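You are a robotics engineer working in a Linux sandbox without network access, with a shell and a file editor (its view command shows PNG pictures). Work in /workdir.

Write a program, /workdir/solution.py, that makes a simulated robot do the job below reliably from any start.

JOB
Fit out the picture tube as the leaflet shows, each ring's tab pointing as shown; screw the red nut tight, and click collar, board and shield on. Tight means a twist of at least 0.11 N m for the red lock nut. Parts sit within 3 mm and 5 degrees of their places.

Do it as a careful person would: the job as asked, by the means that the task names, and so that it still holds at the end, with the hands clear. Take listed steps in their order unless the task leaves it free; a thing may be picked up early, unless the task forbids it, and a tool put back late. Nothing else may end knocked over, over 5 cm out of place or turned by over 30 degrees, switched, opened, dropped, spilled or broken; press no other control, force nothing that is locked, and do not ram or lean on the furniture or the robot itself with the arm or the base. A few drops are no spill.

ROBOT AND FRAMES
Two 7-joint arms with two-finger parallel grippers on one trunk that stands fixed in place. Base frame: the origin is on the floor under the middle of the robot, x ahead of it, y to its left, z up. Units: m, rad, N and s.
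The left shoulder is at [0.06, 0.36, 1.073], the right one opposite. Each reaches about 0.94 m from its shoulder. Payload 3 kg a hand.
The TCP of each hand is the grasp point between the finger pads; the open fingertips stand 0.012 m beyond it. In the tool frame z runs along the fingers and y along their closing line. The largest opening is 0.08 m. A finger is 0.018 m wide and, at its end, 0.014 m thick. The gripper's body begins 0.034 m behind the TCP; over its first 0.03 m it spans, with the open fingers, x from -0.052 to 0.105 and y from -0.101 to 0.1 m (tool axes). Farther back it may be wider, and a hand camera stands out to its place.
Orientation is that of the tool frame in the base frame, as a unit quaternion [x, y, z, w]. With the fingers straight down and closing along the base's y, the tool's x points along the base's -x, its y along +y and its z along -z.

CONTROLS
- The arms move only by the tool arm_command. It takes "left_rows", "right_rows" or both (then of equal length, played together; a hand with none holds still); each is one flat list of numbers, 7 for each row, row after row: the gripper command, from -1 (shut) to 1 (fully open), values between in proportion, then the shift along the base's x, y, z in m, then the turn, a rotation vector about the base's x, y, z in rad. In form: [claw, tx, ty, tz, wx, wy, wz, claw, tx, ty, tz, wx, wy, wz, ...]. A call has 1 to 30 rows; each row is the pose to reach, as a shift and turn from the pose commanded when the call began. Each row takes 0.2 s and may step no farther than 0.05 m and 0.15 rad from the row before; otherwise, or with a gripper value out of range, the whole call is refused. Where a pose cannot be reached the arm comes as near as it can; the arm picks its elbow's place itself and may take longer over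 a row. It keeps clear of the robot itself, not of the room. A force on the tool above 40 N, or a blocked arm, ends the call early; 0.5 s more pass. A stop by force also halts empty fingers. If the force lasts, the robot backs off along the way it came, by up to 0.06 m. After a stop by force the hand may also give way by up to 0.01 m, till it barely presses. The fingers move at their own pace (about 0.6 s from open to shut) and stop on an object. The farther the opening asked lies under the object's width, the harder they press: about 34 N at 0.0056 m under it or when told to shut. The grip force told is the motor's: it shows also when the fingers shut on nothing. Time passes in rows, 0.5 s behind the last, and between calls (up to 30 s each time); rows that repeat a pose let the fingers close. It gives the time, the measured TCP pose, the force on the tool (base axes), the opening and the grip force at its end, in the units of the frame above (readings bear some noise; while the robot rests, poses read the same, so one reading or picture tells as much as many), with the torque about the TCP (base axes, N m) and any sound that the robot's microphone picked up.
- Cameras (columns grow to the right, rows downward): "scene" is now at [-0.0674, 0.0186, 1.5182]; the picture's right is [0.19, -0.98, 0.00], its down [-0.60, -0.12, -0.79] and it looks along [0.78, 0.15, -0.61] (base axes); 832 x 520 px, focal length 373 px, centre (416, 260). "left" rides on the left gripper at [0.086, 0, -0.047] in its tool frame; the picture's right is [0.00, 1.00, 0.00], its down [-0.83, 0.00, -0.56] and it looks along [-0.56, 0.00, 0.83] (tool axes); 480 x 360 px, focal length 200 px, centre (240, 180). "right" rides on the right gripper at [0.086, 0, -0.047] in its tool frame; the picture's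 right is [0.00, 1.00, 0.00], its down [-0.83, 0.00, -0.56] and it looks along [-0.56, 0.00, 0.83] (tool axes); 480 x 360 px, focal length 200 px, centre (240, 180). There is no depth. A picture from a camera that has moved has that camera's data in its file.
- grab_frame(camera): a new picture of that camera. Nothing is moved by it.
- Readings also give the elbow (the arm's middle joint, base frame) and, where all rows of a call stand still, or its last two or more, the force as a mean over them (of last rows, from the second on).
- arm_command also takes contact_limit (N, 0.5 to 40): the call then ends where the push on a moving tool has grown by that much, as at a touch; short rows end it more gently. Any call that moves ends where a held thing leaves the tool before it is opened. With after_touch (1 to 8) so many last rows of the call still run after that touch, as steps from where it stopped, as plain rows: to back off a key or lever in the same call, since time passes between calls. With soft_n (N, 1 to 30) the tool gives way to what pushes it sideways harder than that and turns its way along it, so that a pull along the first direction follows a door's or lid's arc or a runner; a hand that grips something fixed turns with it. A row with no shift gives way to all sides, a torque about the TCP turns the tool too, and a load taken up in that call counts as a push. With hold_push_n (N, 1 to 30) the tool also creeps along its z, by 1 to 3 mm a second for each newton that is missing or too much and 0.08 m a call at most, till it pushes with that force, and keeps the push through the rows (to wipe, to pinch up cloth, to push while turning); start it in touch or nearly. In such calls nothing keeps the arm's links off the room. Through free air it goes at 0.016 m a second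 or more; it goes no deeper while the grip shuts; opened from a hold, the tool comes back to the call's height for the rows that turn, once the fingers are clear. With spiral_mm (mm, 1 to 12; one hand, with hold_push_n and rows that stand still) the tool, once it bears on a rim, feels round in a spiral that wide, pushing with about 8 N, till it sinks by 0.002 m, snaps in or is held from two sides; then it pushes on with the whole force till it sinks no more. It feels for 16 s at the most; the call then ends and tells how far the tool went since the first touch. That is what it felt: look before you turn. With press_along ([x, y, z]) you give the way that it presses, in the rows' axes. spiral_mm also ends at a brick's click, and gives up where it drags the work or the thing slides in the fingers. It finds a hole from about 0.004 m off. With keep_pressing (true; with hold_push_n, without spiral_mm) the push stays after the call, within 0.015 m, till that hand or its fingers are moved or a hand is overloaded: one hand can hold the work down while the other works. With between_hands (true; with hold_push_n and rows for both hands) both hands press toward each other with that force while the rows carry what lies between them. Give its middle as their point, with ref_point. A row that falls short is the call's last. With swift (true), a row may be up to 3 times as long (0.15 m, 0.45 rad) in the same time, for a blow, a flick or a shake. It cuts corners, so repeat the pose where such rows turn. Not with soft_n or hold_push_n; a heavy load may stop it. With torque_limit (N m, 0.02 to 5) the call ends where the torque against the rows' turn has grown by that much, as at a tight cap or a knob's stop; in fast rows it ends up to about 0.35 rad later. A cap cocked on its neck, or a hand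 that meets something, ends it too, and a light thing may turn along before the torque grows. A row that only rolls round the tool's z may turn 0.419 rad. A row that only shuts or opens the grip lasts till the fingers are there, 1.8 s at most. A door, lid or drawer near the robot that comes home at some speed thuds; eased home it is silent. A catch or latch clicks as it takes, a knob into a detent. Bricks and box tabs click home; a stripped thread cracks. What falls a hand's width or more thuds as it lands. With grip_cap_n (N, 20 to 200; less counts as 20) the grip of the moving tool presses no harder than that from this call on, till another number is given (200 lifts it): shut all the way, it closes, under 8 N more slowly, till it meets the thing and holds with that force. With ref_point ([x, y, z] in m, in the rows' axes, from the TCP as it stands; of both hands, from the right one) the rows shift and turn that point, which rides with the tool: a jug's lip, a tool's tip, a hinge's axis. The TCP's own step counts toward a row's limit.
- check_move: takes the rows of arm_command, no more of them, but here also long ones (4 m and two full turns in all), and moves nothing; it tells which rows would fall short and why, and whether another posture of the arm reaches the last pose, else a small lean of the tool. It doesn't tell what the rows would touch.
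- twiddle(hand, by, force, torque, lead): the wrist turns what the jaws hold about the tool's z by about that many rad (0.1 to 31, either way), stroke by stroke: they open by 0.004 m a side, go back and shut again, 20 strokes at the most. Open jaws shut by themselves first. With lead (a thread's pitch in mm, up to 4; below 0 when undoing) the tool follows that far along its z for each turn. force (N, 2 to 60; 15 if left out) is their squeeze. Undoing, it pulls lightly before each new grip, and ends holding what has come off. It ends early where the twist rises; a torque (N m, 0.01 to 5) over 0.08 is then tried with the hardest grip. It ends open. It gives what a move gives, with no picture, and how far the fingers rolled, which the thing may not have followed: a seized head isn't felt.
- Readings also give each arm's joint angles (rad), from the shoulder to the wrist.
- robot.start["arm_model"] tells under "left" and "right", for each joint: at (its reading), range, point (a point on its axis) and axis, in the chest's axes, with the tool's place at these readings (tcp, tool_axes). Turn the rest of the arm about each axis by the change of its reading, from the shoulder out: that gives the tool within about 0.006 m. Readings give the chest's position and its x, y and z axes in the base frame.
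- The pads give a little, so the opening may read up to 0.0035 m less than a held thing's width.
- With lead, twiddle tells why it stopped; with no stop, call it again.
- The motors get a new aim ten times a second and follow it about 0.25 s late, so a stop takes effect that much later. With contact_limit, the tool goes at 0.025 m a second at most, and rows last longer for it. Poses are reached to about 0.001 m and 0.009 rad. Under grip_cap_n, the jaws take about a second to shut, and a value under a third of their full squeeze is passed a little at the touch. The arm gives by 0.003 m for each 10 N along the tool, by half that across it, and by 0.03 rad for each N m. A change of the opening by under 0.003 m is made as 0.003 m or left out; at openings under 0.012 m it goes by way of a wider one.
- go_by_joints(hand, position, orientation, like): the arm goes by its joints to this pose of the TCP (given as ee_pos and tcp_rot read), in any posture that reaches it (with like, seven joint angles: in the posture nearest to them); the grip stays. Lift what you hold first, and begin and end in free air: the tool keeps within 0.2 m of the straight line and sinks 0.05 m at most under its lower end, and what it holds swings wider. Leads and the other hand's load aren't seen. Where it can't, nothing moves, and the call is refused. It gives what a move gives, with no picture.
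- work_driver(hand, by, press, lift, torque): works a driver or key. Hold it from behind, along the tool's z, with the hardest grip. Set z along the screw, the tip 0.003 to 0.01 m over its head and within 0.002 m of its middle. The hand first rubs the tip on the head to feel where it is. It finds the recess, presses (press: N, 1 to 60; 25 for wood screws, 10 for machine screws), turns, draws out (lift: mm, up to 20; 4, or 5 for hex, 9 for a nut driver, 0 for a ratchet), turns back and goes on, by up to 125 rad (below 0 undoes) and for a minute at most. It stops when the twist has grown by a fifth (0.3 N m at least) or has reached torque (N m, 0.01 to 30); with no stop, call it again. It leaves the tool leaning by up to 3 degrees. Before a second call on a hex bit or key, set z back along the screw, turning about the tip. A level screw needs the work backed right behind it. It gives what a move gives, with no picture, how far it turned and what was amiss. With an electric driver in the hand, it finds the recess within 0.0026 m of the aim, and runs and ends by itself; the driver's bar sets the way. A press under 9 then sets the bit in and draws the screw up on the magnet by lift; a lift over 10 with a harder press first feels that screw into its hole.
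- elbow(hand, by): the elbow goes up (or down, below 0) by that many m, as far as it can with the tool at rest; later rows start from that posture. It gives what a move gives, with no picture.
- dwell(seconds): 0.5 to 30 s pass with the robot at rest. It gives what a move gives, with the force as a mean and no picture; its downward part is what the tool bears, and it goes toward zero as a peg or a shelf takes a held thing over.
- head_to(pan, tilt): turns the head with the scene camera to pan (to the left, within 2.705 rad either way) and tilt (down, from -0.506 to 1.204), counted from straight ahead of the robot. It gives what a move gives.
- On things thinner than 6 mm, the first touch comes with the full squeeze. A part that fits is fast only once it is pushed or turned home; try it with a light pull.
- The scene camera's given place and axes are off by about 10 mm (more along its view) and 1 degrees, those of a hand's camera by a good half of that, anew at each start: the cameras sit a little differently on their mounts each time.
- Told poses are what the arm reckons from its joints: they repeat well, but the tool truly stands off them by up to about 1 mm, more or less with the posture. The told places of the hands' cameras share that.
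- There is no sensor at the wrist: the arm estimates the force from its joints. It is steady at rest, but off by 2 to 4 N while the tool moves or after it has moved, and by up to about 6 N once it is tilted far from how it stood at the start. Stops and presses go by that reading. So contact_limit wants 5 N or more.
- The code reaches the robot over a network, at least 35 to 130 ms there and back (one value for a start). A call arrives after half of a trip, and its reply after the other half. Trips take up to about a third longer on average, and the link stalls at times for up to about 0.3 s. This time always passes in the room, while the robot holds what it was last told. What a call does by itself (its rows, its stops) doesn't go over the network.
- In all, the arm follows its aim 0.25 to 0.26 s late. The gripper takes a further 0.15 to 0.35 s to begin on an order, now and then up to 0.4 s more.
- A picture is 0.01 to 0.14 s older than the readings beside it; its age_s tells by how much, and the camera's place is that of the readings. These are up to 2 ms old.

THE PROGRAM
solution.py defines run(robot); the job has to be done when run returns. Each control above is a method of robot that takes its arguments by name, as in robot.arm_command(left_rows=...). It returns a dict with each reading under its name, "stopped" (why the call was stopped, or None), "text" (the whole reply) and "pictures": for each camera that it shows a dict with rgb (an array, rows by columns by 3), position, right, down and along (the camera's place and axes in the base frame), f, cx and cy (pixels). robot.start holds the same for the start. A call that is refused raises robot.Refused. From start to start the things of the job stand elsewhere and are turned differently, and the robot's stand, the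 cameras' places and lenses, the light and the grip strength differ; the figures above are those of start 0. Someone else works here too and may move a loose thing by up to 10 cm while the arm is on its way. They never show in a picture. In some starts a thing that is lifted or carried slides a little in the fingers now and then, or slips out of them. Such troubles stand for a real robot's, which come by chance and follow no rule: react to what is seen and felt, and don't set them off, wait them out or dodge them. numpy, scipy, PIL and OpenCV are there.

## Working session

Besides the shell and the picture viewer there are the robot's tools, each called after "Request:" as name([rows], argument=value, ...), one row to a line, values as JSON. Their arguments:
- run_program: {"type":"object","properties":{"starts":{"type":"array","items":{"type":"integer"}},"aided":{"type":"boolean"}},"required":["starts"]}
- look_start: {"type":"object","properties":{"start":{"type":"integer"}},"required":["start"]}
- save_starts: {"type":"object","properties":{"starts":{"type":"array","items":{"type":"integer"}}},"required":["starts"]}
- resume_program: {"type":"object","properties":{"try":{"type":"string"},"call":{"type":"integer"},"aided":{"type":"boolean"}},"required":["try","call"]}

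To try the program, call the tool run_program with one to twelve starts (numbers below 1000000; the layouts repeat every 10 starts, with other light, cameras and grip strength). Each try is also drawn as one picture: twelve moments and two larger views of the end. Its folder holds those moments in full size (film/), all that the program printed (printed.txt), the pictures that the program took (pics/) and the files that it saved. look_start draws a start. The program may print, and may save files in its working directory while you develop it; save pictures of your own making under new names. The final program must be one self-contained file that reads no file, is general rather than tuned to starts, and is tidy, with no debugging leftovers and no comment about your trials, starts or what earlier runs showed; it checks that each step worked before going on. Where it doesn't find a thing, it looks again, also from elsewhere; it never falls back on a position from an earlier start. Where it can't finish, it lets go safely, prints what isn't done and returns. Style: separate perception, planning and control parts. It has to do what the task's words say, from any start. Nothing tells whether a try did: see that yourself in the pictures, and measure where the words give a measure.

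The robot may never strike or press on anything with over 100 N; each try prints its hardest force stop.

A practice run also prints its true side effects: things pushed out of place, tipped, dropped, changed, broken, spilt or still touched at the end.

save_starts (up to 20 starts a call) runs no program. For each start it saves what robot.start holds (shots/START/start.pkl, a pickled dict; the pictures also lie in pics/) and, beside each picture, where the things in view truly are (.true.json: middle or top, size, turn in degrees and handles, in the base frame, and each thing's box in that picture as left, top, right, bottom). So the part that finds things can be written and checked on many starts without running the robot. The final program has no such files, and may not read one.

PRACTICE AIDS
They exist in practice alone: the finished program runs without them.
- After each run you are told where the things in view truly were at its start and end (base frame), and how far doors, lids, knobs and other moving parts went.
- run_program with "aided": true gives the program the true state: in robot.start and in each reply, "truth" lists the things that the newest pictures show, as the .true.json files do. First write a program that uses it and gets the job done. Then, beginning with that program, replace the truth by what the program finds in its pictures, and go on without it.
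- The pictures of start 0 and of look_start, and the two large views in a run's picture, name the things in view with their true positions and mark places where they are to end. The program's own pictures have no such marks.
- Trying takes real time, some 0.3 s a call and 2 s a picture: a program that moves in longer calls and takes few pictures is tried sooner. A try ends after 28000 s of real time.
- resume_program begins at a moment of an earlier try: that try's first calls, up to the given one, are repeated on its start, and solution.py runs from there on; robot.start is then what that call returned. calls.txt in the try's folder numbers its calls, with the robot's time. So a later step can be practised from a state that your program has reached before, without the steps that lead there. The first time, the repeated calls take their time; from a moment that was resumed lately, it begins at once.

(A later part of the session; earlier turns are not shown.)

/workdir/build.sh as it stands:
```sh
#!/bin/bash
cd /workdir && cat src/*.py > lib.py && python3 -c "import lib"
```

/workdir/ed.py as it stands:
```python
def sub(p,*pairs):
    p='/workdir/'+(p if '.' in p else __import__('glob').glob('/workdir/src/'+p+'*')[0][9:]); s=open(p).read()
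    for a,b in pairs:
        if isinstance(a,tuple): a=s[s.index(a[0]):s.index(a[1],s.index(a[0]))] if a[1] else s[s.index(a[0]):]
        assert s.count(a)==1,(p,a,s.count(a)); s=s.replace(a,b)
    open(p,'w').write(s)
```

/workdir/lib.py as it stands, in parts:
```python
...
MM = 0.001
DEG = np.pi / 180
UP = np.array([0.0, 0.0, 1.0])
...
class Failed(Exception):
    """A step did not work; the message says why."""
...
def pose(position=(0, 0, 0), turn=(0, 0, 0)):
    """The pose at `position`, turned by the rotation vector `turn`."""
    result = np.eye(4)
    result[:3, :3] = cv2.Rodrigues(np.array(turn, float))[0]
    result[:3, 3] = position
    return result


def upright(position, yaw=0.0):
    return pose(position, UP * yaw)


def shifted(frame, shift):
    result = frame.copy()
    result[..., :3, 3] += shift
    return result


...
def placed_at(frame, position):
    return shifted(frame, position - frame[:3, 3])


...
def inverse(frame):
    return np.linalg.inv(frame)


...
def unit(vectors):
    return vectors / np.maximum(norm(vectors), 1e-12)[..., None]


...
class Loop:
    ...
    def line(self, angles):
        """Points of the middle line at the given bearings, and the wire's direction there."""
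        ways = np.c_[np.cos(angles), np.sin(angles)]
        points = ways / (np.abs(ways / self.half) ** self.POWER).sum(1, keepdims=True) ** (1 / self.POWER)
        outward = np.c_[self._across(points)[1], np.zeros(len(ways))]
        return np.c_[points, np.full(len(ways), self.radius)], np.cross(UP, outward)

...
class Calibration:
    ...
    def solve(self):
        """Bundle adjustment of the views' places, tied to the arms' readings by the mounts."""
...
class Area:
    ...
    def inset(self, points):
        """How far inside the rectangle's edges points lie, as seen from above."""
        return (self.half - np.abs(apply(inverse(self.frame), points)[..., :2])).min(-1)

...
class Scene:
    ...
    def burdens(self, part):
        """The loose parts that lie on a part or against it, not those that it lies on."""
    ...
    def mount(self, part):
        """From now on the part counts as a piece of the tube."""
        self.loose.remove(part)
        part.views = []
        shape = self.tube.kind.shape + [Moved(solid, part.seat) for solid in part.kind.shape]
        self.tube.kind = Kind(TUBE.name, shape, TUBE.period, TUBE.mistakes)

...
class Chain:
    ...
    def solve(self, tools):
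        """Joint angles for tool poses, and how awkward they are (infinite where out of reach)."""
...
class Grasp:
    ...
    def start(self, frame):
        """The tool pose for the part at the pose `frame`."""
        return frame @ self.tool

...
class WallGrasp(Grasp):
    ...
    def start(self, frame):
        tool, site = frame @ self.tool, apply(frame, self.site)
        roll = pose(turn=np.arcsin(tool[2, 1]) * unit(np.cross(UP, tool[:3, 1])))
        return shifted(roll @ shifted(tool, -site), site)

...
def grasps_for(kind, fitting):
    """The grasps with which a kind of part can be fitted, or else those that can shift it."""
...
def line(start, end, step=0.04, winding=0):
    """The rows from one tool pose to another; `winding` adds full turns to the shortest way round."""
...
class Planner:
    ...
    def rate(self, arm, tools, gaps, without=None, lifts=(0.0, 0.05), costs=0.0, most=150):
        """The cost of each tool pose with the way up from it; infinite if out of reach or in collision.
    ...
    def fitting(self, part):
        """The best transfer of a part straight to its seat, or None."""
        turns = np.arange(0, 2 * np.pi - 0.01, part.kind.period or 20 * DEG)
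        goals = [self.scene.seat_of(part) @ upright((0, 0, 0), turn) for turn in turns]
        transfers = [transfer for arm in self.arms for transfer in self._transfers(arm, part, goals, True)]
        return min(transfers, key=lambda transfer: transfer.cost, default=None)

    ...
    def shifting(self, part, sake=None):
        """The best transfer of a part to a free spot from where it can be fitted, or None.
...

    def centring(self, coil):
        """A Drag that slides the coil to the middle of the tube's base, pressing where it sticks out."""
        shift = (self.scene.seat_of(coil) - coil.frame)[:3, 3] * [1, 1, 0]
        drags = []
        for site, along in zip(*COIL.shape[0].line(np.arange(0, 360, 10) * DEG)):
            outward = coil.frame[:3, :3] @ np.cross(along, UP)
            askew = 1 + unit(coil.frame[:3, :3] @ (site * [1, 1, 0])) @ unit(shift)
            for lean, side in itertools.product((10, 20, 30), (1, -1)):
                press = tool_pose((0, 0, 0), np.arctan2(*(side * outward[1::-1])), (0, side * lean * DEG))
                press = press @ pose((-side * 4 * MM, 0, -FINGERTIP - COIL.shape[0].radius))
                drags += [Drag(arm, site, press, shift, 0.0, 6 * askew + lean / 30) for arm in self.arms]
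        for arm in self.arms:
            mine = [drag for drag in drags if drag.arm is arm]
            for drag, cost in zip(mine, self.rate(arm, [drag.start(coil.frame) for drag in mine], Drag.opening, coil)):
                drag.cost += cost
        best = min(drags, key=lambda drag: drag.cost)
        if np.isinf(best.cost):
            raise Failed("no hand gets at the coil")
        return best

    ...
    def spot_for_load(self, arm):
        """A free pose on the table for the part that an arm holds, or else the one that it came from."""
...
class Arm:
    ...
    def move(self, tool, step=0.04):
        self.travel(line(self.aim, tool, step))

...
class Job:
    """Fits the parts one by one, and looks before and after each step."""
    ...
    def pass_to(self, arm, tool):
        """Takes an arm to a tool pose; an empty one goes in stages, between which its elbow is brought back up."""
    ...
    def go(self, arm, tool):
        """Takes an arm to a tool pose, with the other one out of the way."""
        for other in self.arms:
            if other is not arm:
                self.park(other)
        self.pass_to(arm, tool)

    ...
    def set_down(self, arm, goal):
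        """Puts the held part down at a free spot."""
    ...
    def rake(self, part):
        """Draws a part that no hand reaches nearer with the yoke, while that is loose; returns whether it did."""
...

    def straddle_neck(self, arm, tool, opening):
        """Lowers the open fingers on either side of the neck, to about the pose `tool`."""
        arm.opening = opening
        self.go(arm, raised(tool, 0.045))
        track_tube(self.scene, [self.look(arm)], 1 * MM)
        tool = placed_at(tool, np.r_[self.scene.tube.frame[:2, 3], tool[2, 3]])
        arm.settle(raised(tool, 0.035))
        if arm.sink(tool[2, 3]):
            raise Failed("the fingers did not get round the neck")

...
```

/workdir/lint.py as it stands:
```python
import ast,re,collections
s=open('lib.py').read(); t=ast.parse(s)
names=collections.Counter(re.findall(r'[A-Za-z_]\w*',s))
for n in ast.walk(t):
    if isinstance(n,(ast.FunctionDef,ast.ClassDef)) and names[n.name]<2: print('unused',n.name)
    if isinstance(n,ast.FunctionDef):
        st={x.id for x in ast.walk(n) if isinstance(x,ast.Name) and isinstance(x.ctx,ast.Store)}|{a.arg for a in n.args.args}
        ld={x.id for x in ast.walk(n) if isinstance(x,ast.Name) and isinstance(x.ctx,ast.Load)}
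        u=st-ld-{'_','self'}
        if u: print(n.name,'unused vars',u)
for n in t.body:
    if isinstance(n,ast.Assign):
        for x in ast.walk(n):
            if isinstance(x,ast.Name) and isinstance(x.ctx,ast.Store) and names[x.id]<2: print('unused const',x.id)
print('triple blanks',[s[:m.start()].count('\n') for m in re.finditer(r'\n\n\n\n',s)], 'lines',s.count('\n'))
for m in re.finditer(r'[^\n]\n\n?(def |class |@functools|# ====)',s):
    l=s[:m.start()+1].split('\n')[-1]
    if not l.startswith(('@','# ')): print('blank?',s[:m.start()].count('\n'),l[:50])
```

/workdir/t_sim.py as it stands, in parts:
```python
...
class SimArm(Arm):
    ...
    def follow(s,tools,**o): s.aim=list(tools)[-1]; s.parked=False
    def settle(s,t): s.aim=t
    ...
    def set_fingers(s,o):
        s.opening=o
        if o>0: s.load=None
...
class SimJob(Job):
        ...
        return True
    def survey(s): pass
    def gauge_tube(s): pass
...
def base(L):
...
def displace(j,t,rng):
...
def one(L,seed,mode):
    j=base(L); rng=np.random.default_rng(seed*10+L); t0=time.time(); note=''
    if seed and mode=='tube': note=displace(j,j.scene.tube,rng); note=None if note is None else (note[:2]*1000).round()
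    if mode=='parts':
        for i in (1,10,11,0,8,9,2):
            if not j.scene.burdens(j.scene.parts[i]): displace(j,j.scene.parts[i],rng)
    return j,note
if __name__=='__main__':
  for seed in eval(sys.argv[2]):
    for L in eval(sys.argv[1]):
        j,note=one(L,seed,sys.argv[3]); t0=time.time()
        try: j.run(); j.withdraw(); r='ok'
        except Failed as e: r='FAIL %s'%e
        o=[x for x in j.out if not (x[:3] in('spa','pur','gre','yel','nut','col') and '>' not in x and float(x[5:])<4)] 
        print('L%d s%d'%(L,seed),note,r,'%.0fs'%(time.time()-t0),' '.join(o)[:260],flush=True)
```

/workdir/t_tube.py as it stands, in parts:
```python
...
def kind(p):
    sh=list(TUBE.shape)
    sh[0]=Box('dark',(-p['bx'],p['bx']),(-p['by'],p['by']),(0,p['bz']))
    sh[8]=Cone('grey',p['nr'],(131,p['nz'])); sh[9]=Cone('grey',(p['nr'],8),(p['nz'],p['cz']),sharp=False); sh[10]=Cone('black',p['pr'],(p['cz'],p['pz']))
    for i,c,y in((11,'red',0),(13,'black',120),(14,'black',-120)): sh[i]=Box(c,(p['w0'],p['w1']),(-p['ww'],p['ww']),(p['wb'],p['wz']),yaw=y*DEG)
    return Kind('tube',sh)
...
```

Request:
resume_program(try="036_start92", call=110, aided=true)

```text
start 92: the program ran to its end; ended at 426 s after 117 calls; force stops 0; side effects: none; picture: runs/043_start92/film.png
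truly, at the start (base frame, m): picture tube middle [0.729, 0.155, 0.968], turned -86.0 degrees; blue degaussing coil middle [0.71, 0.397, 0.865], turned -22.0 degrees; deflection yoke middle [0.636, 0.464, 0.905], turned -71.0 degrees; purple magnet ring middle [0.707, -0.04, 0.878], turned -100.0 degrees; white spacer middle [0.782, -0.052, 0.878], turned -100.0 degrees; green magnet ring middle [0.696, -0.105, 0.878], turned -100.0 degrees; white spacer middle [0.77, -0.118, 0.878], turned -100.0 degrees; yellow magnet ring middle [0.685, -0.171, 0.878], turned -100.0 degrees; white spacer middle [0.759, -0.184, 0.878], turned -100.0 degrees; red lock nut middle [0.748, -0.25, 0.88], turned -10.0 degrees; steel neck collar middle [0.681, -0.238, 0.88], turned -10.0 degrees; brown neck board middle [0.893, 0.208, 0.871], turned -165.0 degrees; tin shield middle [0.595, 0.114, 0.867], turned 161.0 degrees; ring board middle [0.711, -0.142, 0.869], turned -100.0 degrees; small spray bottle trigger middle [0.72, 0.619, 1.04], turned to -0.0 degrees (shut 0.0, open 20.0); leaflet middle [0.936, -0.075, 0.993], turned -90.0 degrees
truly, at the end (base frame, m): picture tube middle [0.729, 0.155, 0.968], turned -86.0 degrees; blue degaussing coil middle [0.728, 0.156, 0.887], turned -86.0 degrees; deflection yoke middle [0.718, 0.396, 0.898], turned -72.0 degrees; purple magnet ring middle [0.707, -0.04, 0.878], turned -100.0 degrees; white spacer middle [0.782, -0.052, 0.878], turned -100.0 degrees; green magnet ring middle [0.696, -0.105, 0.878], turned -100.0 degrees; white spacer middle [0.77, -0.118, 0.878], turned -100.0 degrees; yellow magnet ring middle [0.685, -0.171, 0.878], turned -100.0 degrees; white spacer middle [0.759, -0.184, 0.878], turned -100.0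 degrees; red lock nut middle [0.748, -0.25, 0.88], turned -10.0 degrees; steel neck collar middle [0.681, -0.238, 0.88], turned -10.0 degrees; brown neck board middle [0.792, 0.332, 0.871], turned -151.0 degrees; tin shield middle [0.595, 0.114, 0.867], turned 161.0 degrees
truly, parts that move: small spray bottle trigger turns from 0 (shut) to 20 (open) degrees: -0 at the start, -0 to -0 on the way, -0 at the end
True
[931.6, 186.5, 860.6] y98 t0 ERR [-0.4 -0.5  0.9] yaw -1 tilt 0
[792.2, 331.5, 859.4] y119 t0 ERR [ 0.2 -0.5 -0.4] yaw -0 tilt 0
```

```bash
cd /workdir && cut -c1-230 runs/043_start92/log.txt | head -60; ls runs/043_start92/film | head -20
```

```text
   0 c0   RAKE board
   0 c0    APPROACH yoke
 210 c8     confirm v2 yoke [719.0, 396.5, 862.6] y-159 t3 ERR [ 1.  -0.  -0.5] yaw 1 tilt 4 | 0.57/0.56 0.58/0.66 0.57/0.68 0.58/0.56 0.57/0.67 0.56/0.68
 210 c8    TAKE yoke left yaw 0 lean 0 cost 3.2 goal [0.72, 0.397, 0.861]
 218 c13      l arm_com {'contact_limit': 6} [722.1, 397.4, 922.9] F [-2.1, 0.0, -1.4] gap 0.0421 J3 0.017 []
 222 c17    held_pose v3 yoke [718.8, 396.0, 910.8] y-159 t4 ERR [ 1.  -0.4  0.8] yaw 1 tilt 4 dNONE | 0.55/0.48 0.59/0.57
 240 c21     l arm_com {'contact_limit': 6} [959.5, 223.7, 932.3] F [1.1, -8.3, -6.5] gap 0.0284 J3 0.063 ['stopped in row 12 (left hand): TOUCH']
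 242 c22     l arm_com {'contact_limit': 6} [959.7, 223.4, 928.4] F [1.7, -7.6, -0.7] gap 0.0284 J3 0.068 []
 246 c24   SET_DOWN
 264 c28    held_pose v4 yoke [724.4, 397.8, 890.8] y-161 t2 ERR [2.4 0.4 0.7] yaw 0 tilt 3 d[ 2.9  0.1  0.2 -0.   1.9 -0.4] | 0.53/0.55 0.56/0.52
 268 c30      l arm_com {'contact_limit': 6} [719.8, 397.4, 926.8] F [-1.9, 0.9, -1.5] gap 0.0284 J3 -0.089 ['stopped in row 7 (left hand): TOUCH']
 269 c31      l arm_com {'contact_limit': 6} [720.0, 397.3, 926.7] F [-2.2, 0.3, -2.0] gap 0.0284 J3 -0.087 ['stopped in row 3 (left hand): TOUCH']
 273 c34  FIND board
 282 c40   find_things v6 tube [729, 155, 860]; yoke [721, 397, 861]; purple ring [715, -41, 876]; spacer [759, -184, 879]; green ring [704, -107, 875]; spacer [770, -118, 878]; yellow ring [692, -173, 878]; spacer [781, -53, 878]
 282 c40  APPROACH board
 294 c45   confirm v8 board [932.5, 187.2, 859.9] y99 t0 ERR [0.5 0.2 0.2] yaw 0 tilt 0 | 0.28/0.54 0.25/0.46 0.30/0.67 0.30/0.66
 294 c45  DRAG board left shift [-33.5  37.2   0. ] turn -20
 300 c48     l arm_com {'contact_limit': 6} [925.4, 183.6, 895.1] F [-0.6, -7.2, -3.4] gap 0.0 J3 0.136 ['stopped in row 9 (left hand): TOUCH']
 304 c49     l arm_com {'hold_push_n': 8} [892.9, 222.5, 895.0] F [1.7, -8.1, 7.9] gap 0.0 J3 0.14 []
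 306 c51  APPROACH board
 306 c51   FIND board
 338 c72    find_things v16 tube [729, 155, 860]; yoke [721, 397, 861]; purple ring [715, -41, 876]; spacer [759, -184, 879]; green ring [704, -107, 875]; spacer [770, -118, 878]; yellow ring [692, -173, 878]; spacer [781, -53, 87
 353 c78   confirm v18 board [899.6, 223.3, 859.7] y79 t0 ERR [ 0.6 -0.7 -0.1] yaw 0 tilt 0 | 0.42/0.75 0.44/0.76 0.40/0.75 0.43/0.76
 353 c78  DRAG board left shift [-18.3   8.1   0. ] turn 0
 358 c81     l arm_com {'contact_limit': 6} [905.3, 219.0, 895.9] F [-0.8, -4.0, -1.1] gap 0.0 J3 0.14 ['stopped in row 10 (left hand): TOUCH']
 362 c82     l arm_com {'hold_push_n': 8} [887.8, 226.2, 896.1] F [1.2, -6.6, 7.4] gap 0.0 J3 0.162 []
 364 c84  APPROACH board
 364 c84   FIND board
 373 c90    find_things v20 tube [729, 155, 860]; yoke [721, 397, 861]; purple ring [715, -41, 876]; spacer [759, -184, 879]; green ring [704, -107, 875]; spacer [770, -118, 878]; yellow ring [692, -173, 878]; spacer [781, -53, 87
 385 c96   confirm v22 board [881.3, 230.5, 859.5] y80 t0 ERR [ 0.3 -1.5 -0.2] yaw 1 tilt 0 | 0.47/0.79 0.47/0.80 0.47/0.77 0.45/0.77
 385 c96  DRAG board left shift [-87.   96.6   0. ] turn -20
 391 c99     l arm_com {'contact_limit': 6} [886.1, 224.2, 896.0] F [0.4, -2.8, -1.1] gap 0.0 J3 0.141 ['stopped in row 10 (left hand): TOUCH']
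 397 c100    l arm_com {'hold_push_n': 8} [799.6, 319.1, 895.8] F [0.8, -6.8, 7.8] gap 0.0 J3 0.257 []
 400 c102 APPROACH board
 400 c102  FIND board
 411 c109   find_things v24 tube [729, 155, 860]; yoke [721, 397, 861]; purple ring [715, -41, 876]; spacer [759, -184, 879]; green ring [704, -107, 875]; spacer [770, -118, 878]; yellow ring [692, -173, 878]; spacer [781, -53, 87
 418 c114  confirm v26 board [792.2, 331.5, 859.4] y119 t0 ERR [ 0.2 -0.5 -0.4] yaw -0 tilt 0 | 0.54/0.80 0.53/0.80 0.54/0.80 0.54/0.79
00_193s.png
01_204s.png
02_231s.png
03_244s.png
04_257s.png
05_289s.png
06_305s.png
07_345s.png
08_364s.png
09_383s.png
10_426s.png
11_426s.png
```

```bash
cd /workdir && grep -c . sim_parts.txt; grep FAIL sim_parts.txt | cut -c1-110
```

```text
27
L3 s1  FAIL the board is out of reach 30s coi:l0.9 RECOVER RECOVER yok:l>2.4 yok:l1.1 RECOVER RECOVER nut:r>3.
L4 s1  FAIL the board is out of reach 19s coi:l1.1 RECOVER RECOVER yok:l1.0 RECOVER RECOVER nut:r>2.2 RECOVER 
L7 s1  FAIL the shield is out of reach 30s coi:r0.9 yok:r1.0 pur:r>3.1 nut:r>3.1 boa:r1.4 RECOVER RECOVER RECO
L8 s1  FAIL the board is out of reach 20s coi:l0.9 RECOVER RECOVER yok:l1.3 RECOVER RECOVER nut:r>3.4 RECOVER 
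L9 s1  FAIL the left arm has no free way 87s coi:l0.9 yok:l>1.5 yok:l1.0 nut:r>1.8 col:r>1.2 RECOVER RECOVER R
L2 s2  FAIL the board is out of reach 20s coi:l0.9 RECOVER RECOVER yok:l0.9 RECOVER RECOVER nut:r>1.4 RECOVER 
L3 s2  FAIL the board is out of reach 29s coi:l0.8 RECOVER RECOVER yok:l>1.3 yok:l1.0 RECOVER RECOVER nut:r>4.
L8 s2  FAIL the board is out of reach 20s coi:l1.0 RECOVER RECOVER yok:l1.3 RECOVER RECOVER nut:r>3.1 RECOVER 
L9 s2  FAIL the left arm has no free way 82s coi:l0.8 yok:l4.0 nut:r>1.8 col:r>1.1 RECOVER RECOVER RECOVER REC
```

```bash
cd /workdir && export OMP_NUM_THREADS=1 && python3 - <<'E'
s=open('t_sim.py').read()
s=s.replace("    def survey(s): pass","""    def rake(s,part):
        box=[]; f=s.planner.raking
        s.planner.raking=lambda *a: (box.append(f(*a)),box[-1])[1]
        try: r=Job.rake(s,part)
        finally: del s.planner.raking
        if r: part.frame=shifted(part.frame,box[-1].shift)
        s.out.append('RAKE%d'%r); return r
    def survey(s): pass""")
s=s.replace("    return j,note\n","""    if mode in ('board','yoke','shield','coil'):
        t=j.scene.parts[dict(board=10,yoke=1,shield=11,coil=0)[mode]]
        note=None if j.scene.burdens(t) else displace(j,t,rng); note=None if note is None else (t.frame[:2,3]*1000).round()
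    return j,note
""")
s=s.replace("        j,note=one(L,seed,sys.argv[3]); t0=time.time()\n","        j,note=one(L,seed,sys.argv[3]); t0=time.time()\n        if note is None: continue\n")
s=s.replace("print('L%d s%d'%(L,seed),note,r,","o=[x for k,x in enumerate(o) if x not in o[max(k-3,0):k] or 'drag' in x]; print(sys.argv[3],'L%d s%d'%(L,seed),note,r,")
open('t_sim.py','w').write(s)
E
mkdir -p bg2 && cp lib.py off.py t_sim.py tools.py bg2/ && cd bg2 && ln -sfn ../v v && (nohup python3 t_sim.py "range(10)" "range(1,6)" board > ../sim_board.txt 2>&1 &) ; cd /workdir/bg2 && (nohup sh -c 'python3 t_sim.py "range(10)" "range(1,4)" yoke; python3 t_sim.py "range(10)" "range(1,4)" shield' > ../sim_yoke.txt 2>&1 &); sleep 570; cat /workdir/sim_board.txt /workdir/sim_yoke.txt | cut -c1-200
```

```text
board L0 s1 [919. 186.] ok 22s yok:l>0.5 coi:l0.6 boa:drag boa:drag yok:l1.0 nut:r>1.3 shi:r>2.2 boa:l0.1 shi:l0.9
board L1 s1 [799. 546.] ok 13s coi:l0.9 yok:l0.9 shi:r>1.6 boa:l4.8 shi:l1.0
board L2 s1 [946. 227.] ok 21s yok:l>0.6 coi:l1.4 boa:drag boa:drag yok:l0.9 nut:r>0.8 boa:l0.4 shi:l2.5
board L3 s1 [1012.  432.] FAIL the board is out of reach 40s coi:l0.8 RECOVER ROOM[0. 0.] yok:l>4.8 yok:l>1.4 RECOVER yok:l1.0 ROOM[0. 0.] RAKE0 RECOVER
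board L4 s1 [857. 242.] ok 15s yok:l>0.7 coi:l0.6 yok:l1.1 boa:l4.2 shi:l1.1
board L5 s1 [789. 518.] ok 18s coi:l1.2 yok:l0.9 boa:l1.4 shi:l5.2
board L6 s1 [950. 484.] ok 17s yok:l>0.6 coi:l0.6 boa:l>5.3 yok:l1.1 boa:l1.2 shi:r6.6
board L7 s1 [ 827. -417.] ok 13s coi:r0.8 yok:r1.4 boa:r1.4 shi:r6.1
board L8 s1 [993. 527.] ok 42s yok:l>0.6 coi:l0.6 RECOVER ROOM[0. 0.] yok:l>-0.3 RAKE1 yok:l>-1.3 yok:l>-0.5 boa:drag boa:drag boa:l>3.6 RECOVER yok:l1.3 boa:l0.8 shi:l5.5
board L9 s1 [780. 538.] ok 22s coi:l0.9 boa:l>3.7 yok:l>4.0 yok:l1.1 boa:l0.4 shi:l1.2
board L0 s2 [906. 202.] ok 21s yok:l>0.5 coi:l0.6 boa:drag yok:l1.0 nut:r>1.3 shi:r>2.2 boa:l1.6 shi:l0.9
board L1 s2 [787. 394.] ok 12s coi:l0.9 yok:l0.9 shi:r>1.6 boa:l0.3 shi:l1.0
board L2 s2 [955. 216.] ok 22s yok:l>0.6 coi:l1.4 boa:drag boa:drag yok:l0.9 nut:r>0.8 boa:l0.3 shi:l2.5
board L3 s2 [879. 412.] ok 17s coi:l0.8 yok:l>4.8 yok:l1.0 boa:l5.0 shi:r6.7
board L4 s2 [873. 208.] ok 17s yok:l>0.7 coi:l0.6 boa:drag yok:l1.1 boa:l3.6 shi:l1.1
board L5 s2 [829. 502.] ok 16s coi:l0.8 yok:l0.9 boa:l0.7 shi:l5.2
board L6 s2 [918. 483.] ok 16s yok:l>0.6 coi:l0.6 yok:l1.1 boa:l6.0 shi:r6.6
board L7 s2 [ 787. -390.] ok 12s coi:r0.8 yok:r1.4 boa:r4.5 shi:r6.1
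board L8 s2 [993. 519.] FAIL the board is out of reach 74s yok:l>0.6 coi:l0.6 RECOVER ROOM[0. 0.] yok:l>-0.3 RAKE1 yok:l>-1.2 RAKE0 RECOVER yok:l1.3 ROOM[0. 0.] RAKE0 RECOVER
board L9 s2 [839. 546.] ok 22s coi:l0.9 boa:drag yok:l>4.1 yok:l1.1 boa:l0.3 shi:l1.2
board L0 s3 [909. 214.] ok 24s yok:l>0.5 coi:l0.6 boa:drag boa:l>1.1 yok:l1.0 nut:r>1.3 shi:r>2.2 boa:l0.1 shi:l0.9
board L1 s3 [841. 512.] ok 14s coi:l0.9 yok:l0.9 shi:r>1.6 boa:l0.5 shi:l1.0
board L2 s3 [969. 216.] ok 27s yok:l>0.6 coi:l1.4 boa:drag boa:drag boa:drag boa:drag yok:l0.9 nut:r>0.8 boa:l0.3 shi:l2.5
yoke L0 s1 [676. 572.] ok 27s coi:l1.0 boa:drag boa:l>2.5 yok:l>3.0 yok:l1.1 nut:r>1.3 shi:r>2.2 boa:l0.2 shi:l0.9
yoke L1 s1 [656. 464.] ok 12s coi:l0.9 yok:l1.0 shi:r>1.6 boa:l0.3 shi:l1.0
yoke L2 s1 [694. 398.] ok 20s coi:l1.8 boa:drag boa:drag yok:l0.9 nut:r>0.8 boa:l0.2 shi:l2.5
yoke L3 s1 [896. 119.] ok 17s coi:l0.8 boa:drag yok:l>2.4 yok:l1.1 boa:l1.8 shi:r6.7
yoke L4 s1 [709. 436.] ok 19s coi:l1.0 boa:drag boa:l>5.4 yok:l1.0 boa:l0.4 shi:l1.1
yoke L5 s1 [727. 407.] ok 15s coi:l0.8 yok:l0.9 boa:l1.2 shi:l5.2
yoke L6 s1 [626. 413.] ok 14s coi:l1.0 yok:l0.9 boa:l4.0 shi:r6.6
yoke L7 s1 [ 800. -278.] ok 18s coi:r0.8 boa:r>4.0 yok:r1.0 boa:r0.1 shi:r6.1
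yoke L8 s1 [804. 300.] ok 22s coi:l1.0 boa:drag yok:l1.3 boa:l1.4 shi:l5.5
yoke L9 s1 [885. 227.] ok 16s coi:l0.9 yok:l>1.5 yok:l1.0 boa:l0.8 shi:l1.2
yoke L0 s2 [738. 426.] ok 23s coi:l1.0 boa:drag boa:l>2.7 yok:l1.1 nut:r>1.3 shi:r>2.2 boa:l0.2 shi:l0.9
yoke L1 s2 [661. 403.] ok 12s coi:l0.8 yok:l1.0 shi:r>1.6 boa:l0.3 shi:l1.0
yoke L2 s2 [693. 414.] ok 21s coi:l1.8 boa:drag boa:drag yok:l0.9 nut:r>0.8 boa:l0.2 shi:l2.5
yoke L3 s2 [875. 131.] ok 16s coi:l0.8 boa:drag yok:l>1.3 yok:l1.0 boa:l1.8 shi:r6.7
yoke L4 s2 [725. 440.] ok 18s coi:l1.0 boa:drag boa:l>5.5 yok:l1.2 boa:l0.5 shi:l1.1
yoke L5 s2 [717. 396.] ok 15s coi:l0.8 yok:l1.0 boa:l1.2 shi:l5.2
yoke L6 s2 [643. 539.] ok 16s coi:l1.0 yok:l3.9 boa:l4.0 shi:r6.6
yoke L7 s2 [ 885. -204.] ok 17s coi:r0.8 boa:r>4.0 yok:r>1.4 yok:r0.9 boa:r0.1 shi:r6.1
yoke L8 s2 [803. 320.] ok 24s coi:l1.0 boa:drag yok:l1.3 boa:l1.4 shi:l5.5
yoke L9 s2 [876. 234.] ok 16s coi:l0.9 yok:l4.0 boa:l0.8 shi:l1.2
yoke L0 s3 [717. 421.] ok 26s coi:l1.0 boa:drag boa:l>2.8 yok:l0.9 nut:r>1.3 shi:r>2.2 boa:l0.2 shi:l0.9
yoke L1 s3 [669. 432.] ok 13s coi:l0.8 yok:l1.1 shi:r>1.6 boa:l0.3 shi:l1.0
yoke L2 s3 [707. 410.] ok 22s coi:l1.8 boa:drag boa:drag yok:l0.9 nut:r>0.8 boa:l0.2 shi:l2.5
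yoke L3 s3 [907. 147.] ok 17s coi:l0.8 boa:drag yok:l>1.7 yok:l1.0 boa:l1.8 shi:r6.7
yoke L4 s3 [671. 412.] ok 19s coi:l1.0 boa:drag boa:l>5.3 yok:l1.0 boa:l0.5 shi:l1.1
yoke L5 s3 [709. 405.] ok 16s coi:l0.8 yok:l0.9 boa:l1.2 shi:l5.2
yoke L6 s3 [652. 406.] ok 16s coi:l1.0 yok:l1.1 boa:l4.0 shi:r6.6
yoke L7 s3 [ 916. -175.] ok 20s coi:r0.8 boa:r>4.0 yok:r>2.4 yok:r0.9 boa:r0.1 shi:r6.1
yoke L8 s3 [699. 331.] ok 30s coi:l1.0 boa:drag yok:l1.3 boa:l1.0 shi:l5.5
yoke L9 s3 [987. 207.] FAIL the yoke is out of reach 27s coi:l0.9 RECOVER ROOM[0. 0.] RAKE0
```

```bash
cd /workdir && export OMP_NUM_THREADS=1 && cat > /tmp/e1.py <<'E'
from ed import sub
sub('54',
("    def centring(self, coil):\n",'''    def handover(self, giver, taker):
        """The tool pose at which one arm offers its load, and the tool pose and grasp with which the other takes it.

        The hands face each other, crosswise, so that the part's underside becomes its top.
        """
        part, level = giver.load, self.scene.table.level
        upturned = giver.grip @ pose(UP * part.kind.height, (np.pi, 0, 0))
        grasps = [grasp for grasp in grasps_for(part.kind, False)
                  if grasp.lean == 0 and abs((upturned @ grasp.tool)[1, 1]) < 0.2]
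        across = pose(turn=np.cross(UP, unit(taker.chain.shoulder - giver.chain.shoulder)) * np.pi / 2)
        places = itertools.product((0.52, 0.6, 0.68), np.arange(-3, 4) * 0.08, level + np.array([0.2, 0.28, 0.36]))
        offers = np.array([placed_at(across, place) @ upright((0, 0, 0), roll * DEG)
                           for place in places for roll in range(0, 360, 45)])
        costs = 8 * (offers[:, 2, 3] - level) + 60 * np.maximum(0.12 - self.scene.table.inset(offers[:, :3, 3]), 0)
        costs = self.rate(giver, offers, giver.gap, part, costs=costs, most=len(offers))
        ratings = np.array([self.rate(taker, offers @ upturned @ grasp.tool, grasp.opening, part,
                                      costs=costs + grasp.cost) for grasp in grasps])
        if np.isinf(ratings.min()):
            raise Failed(f"the {part.kind.name} cannot be turned over")
        i, j = np.unravel_index(ratings.argmin(), ratings.shape)
        return offers[j], offers[j] @ upturned @ grasps[i].tool, grasps[i]

    def centring(self, coil):
'''))
sub('70',
("    def straddle_neck(",'''    def turn_over(self, giver):
        """Passes the held part to the other hand, which takes it by its underside and sets it down."""
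        part, taker = giver.load, self.arms[giver is self.arms[0]]
        offer, catch, grasp = self.planner.handover(giver, taker)
        self.go(giver, offer)
        giver.settle(offer)
        taker.opening = grasp.opening
        self.pass_to(taker, catch @ pose(-0.1 * UP))
        taker.settle(catch @ pose(-0.02 * UP))
        if not taker.follow(line(taker.aim, catch, 3 * MM), contact_limit=8):
            taker.set_fingers(0)
        passed = abs(taker.gap - grasp.width) < 4 * MM
        empty = giver if passed else taker
        empty.set_fingers(grasp.width + 25 * MM)
        if passed:
            taker.load, taker.grip, taker.taken_at = part, inverse(grasp.tool), giver.taken_at
        empty.move(empty.aim @ pose(-0.1 * UP), 0.015)
        if not passed:
            raise Failed(f"the {part.kind.name} did not pass from hand to hand")
        self.set_down(taker, self.planner.spot_for_load(taker))

    def straddle_neck('''))
E
python3 - < /tmp/e1.py; ./build.sh; python3 lint.py
cat > /tmp/c1.py <<'E'
from t_sim import *
for L in range(10):
  for i in (9,11):
    j=base(L); sc=j.scene; part=sc.parts[i]
    for p in sc.parts[:i]: sc.mount(p)
    plan=j.planner.fitting(part) or j.planner.shifting(part)
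    for giver in j.arms[L%2:][:1]:
        taker=j.arms[giver is j.arms[0]]; giver.load=part; giver.grip=inverse(plan.grasp.tool); giver.opening=0; giver.width=taker.width=plan.grasp.width
        t0=time.time()
        try:
            o,c,g=j.planner.handover(giver,taker); taker.width=g.width; giver.taken_at=plan.start(part.frame)
            print(L,i,giver.hand,o[:3,3]*1000,giver.chain.solve(o[None])[0],taker.chain.solve(c[None])[0],end=' ')
            j.turn_over(giver); print('ok',part.frame[:3,3]*1000,'%.0fs'%(time.time()-t0))
        except Failed as e: print(L,i,e)
E
python3 - < /tmp/c1.py
```

```text
edges unused vars {'eye'}
unused turn_over
triple blanks [] lines 2837
0 9 left [ 680.   -160.   1139.91] [[0.52 0.61 0.   1.43 1.83 1.11 1.04]] [[-0.01  0.27  0.    1.79  1.29  1.43 -0.48]] ok [635.   -50.   868.91] 18s
0 11 left [ 680.   -160.   1139.91] [[ 0.52  0.61  0.    1.43  1.83  1.11 -0.53]] [[-0.05  0.35  0.    1.83  1.54  1.61  0.96]] ok [645.   -50.   868.91] 28s
1 9 right [ 680.   -160.   1059.39] [[-0.01  0.47  0.    1.84  1.56  1.58 -1.53]] [[ 0.51  0.66  0.    1.59  2.09  1.18 -0.03]] ok [625.   -90.   868.39] 27s
1 11 right [ 680.   -160.   1059.39] [[-0.01  0.47  0.    1.84  1.56  1.58 -2.31]] [[ 0.49  0.68  0.    1.5   1.87  1.17 -0.67]] ok [635.   -90.   868.39] 28s
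2 9 left [ 680.    160.   1061.23] [[-0.01  0.47  0.    1.84  1.56  1.58 -0.74]] [[ 0.57  0.56  0.    1.66  2.21  0.91 -2.45]] ok [ 595.47 -149.3   862.23] 18s
2 11 left [ 680.    160.   1061.23] [[-0.01  0.47  0.    1.84  1.56  1.58  0.83]] [[ 0.49  0.68  0.    1.5   1.87  1.17 -0.67]] ok [595.47   1.39 862.23] 21s
3 9 right [ 680.   -240.   1142.85] [[-0.16  0.36  0.    1.8   1.48  1.7  -0.6 ]] [[0.65 0.65 0.   1.34 1.99 0.84 0.98]] ok [676.85 211.87 863.85] 23s
3 11 right [ 680.   -240.   1062.85] [[-0.16  0.48  0.    1.82  1.47  1.69 -0.73]] [[0.68 0.71 0.   1.41 2.25 0.78 0.73]] ok [696.89 221.72 863.85] 28s
4 9 left [ 680.   -160.   1059.82] [[ 0.52  0.71  0.    1.45  1.88  1.15 -0.66]] [[ 0.    0.31  0.    2.08  1.8   1.36 -2.41]] ok [ 600.   -139.25  860.82] 36s
4 11 left [ 680.   -160.   1139.82] [[ 0.52  0.61  0.    1.43  1.83  1.11 -0.53]] [[-0.05  0.35  0.    1.83  1.54  1.61  0.96]] ok [650.   -68.93 868.82] 27s
5 9 right [ 680.   -160.   1061.99] [[-0.01  0.47  0.    1.84  1.56  1.58 -0.74]] [[0.57 0.56 0.   1.66 2.21 0.91 0.69]] ok [ 593.44 -129.92  862.99] 20s
5 11 right [ 680.   -160.   1141.99] [[-0.01  0.35  0.    1.83  1.56  1.58 -0.6 ]] [[ 0.58  0.46  0.    1.63  2.13  0.83 -2.31]] ok [ 593.53 -119.91  862.99] 20s
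6 9 left [ 680.   -160.   1140.58] [[0.52 0.61 0.   1.43 1.83 1.11 1.04]] [[-0.03  0.3   0.    1.81  1.41  1.51 -0.54]] ok [550.   -68.93 861.58] 20s
6 11 left [ 680.    160.   1140.58] [[-0.01  0.35  0.    1.83  1.56  1.58  0.96]] [[ 0.53  0.54  0.    1.42  1.45  0.97 -0.27]] ok [ 550.   -139.25  861.58] 14s
7 9 right [ 680.  -240.  1140.1] [[-0.16  0.37  0.    1.8   1.48  1.7  -2.18]] [[ 0.62  0.71  0.    1.21  1.61  0.93 -0.31]] ok [ 662.79 -107.76  861.1 ] 6s
7 11 right [ 680.  -240.  1140.1] [[-0.16  0.37  0.    1.8   1.48  1.7   0.97]] [[ 0.59  0.8   0.    1.26  2.15  1.25 -0.68]] ok [ 669.81 -100.61  861.1 ] 15s
8 9 left [ 680.   -160.   1139.49] [[0.52 0.61 0.   1.43 1.83 1.11 1.04]] [[-0.03  0.31  0.    1.81  1.41  1.51 -0.54]] ok [625.78 -73.17 868.49] 19s
8 11 left [ 680.    160.   1139.49] [[-0.01  0.35  0.    1.83  1.56  1.58 -0.61]] [[0.43 0.79 0.   1.16 1.61 1.47 1.19]] ok [635.89 -63.19 868.49] 11s
9 9 right [ 680.   -160.   1060.47] [[-0.01  0.47  0.    1.84  1.56  1.58 -0.74]] [[0.57 0.56 0.   1.66 2.21 0.91 0.69]] ok [ 620.   -119.16  869.47] 24s
9 11 right [ 680.    160.   1140.47] [[ 0.52  0.61  0.    1.43  1.83  1.11 -1.32]] [[-0.05  0.35  0.    1.83  1.54  1.61  0.18]] ok [600.   332.89 861.47] 18s
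```

```bash
cd /workdir; pgrep -af t_sim; ls; wc -l src/*; python3 lint.py
```

```text
ba.py
base.py
base2.py
bg
bg2
build.sh
cal.pkl
cal004.pkl
colours.pkl
ctx.sh
dbg.py
dlog.py
drop.py
drops.py
ed.py
errs.py
exp.py
held.py
kin.py
lg.py
lib.py
lint.py
mk.sh
mkdrop.sh
mkres.py
off.py
pics
runs
shots
sim_board.txt
sim_parts.txt
sim_shift.txt
sim_tube.txt
sim_yoke.txt
slides.py
solution.py
src
src_bak_ctx10
src_bak_ctx8
src_bak_ctx9
start0
t.py
t_board.py
t_cal.py
t_drop.py
t_drop2.py
t_far.py
t_fing.py
t_full.py
t_held.py
t_plan.py
t_rest.py
t_room.py
t_sim.py
t_stand.py
t_survey.py
t_tab.py
t_table.py
t_top.py
t_tt.py
t_tube.py
t_why.py
t_yoke.py
tabsets.pkl
tools.py
topv.py
tt.pkl
v
x.py
    32 src/00_head.py
   292 src/10_geometry.py
    91 src/20_parts.py
   263 src/30_camera.py
   207 src/32_fit.py
   308 src/34_search.py
    81 src/40_scene.py
   102 src/42_tracking.py
    88 src/50_kinematics.py
   185 src/52_grasps.py
   444 src/54_planner.py
   166 src/60_control.py
   578 src/70_job.py
  2837 total
edges unused vars {'eye'}
unused turn_over
triple blanks [] lines 2837
```

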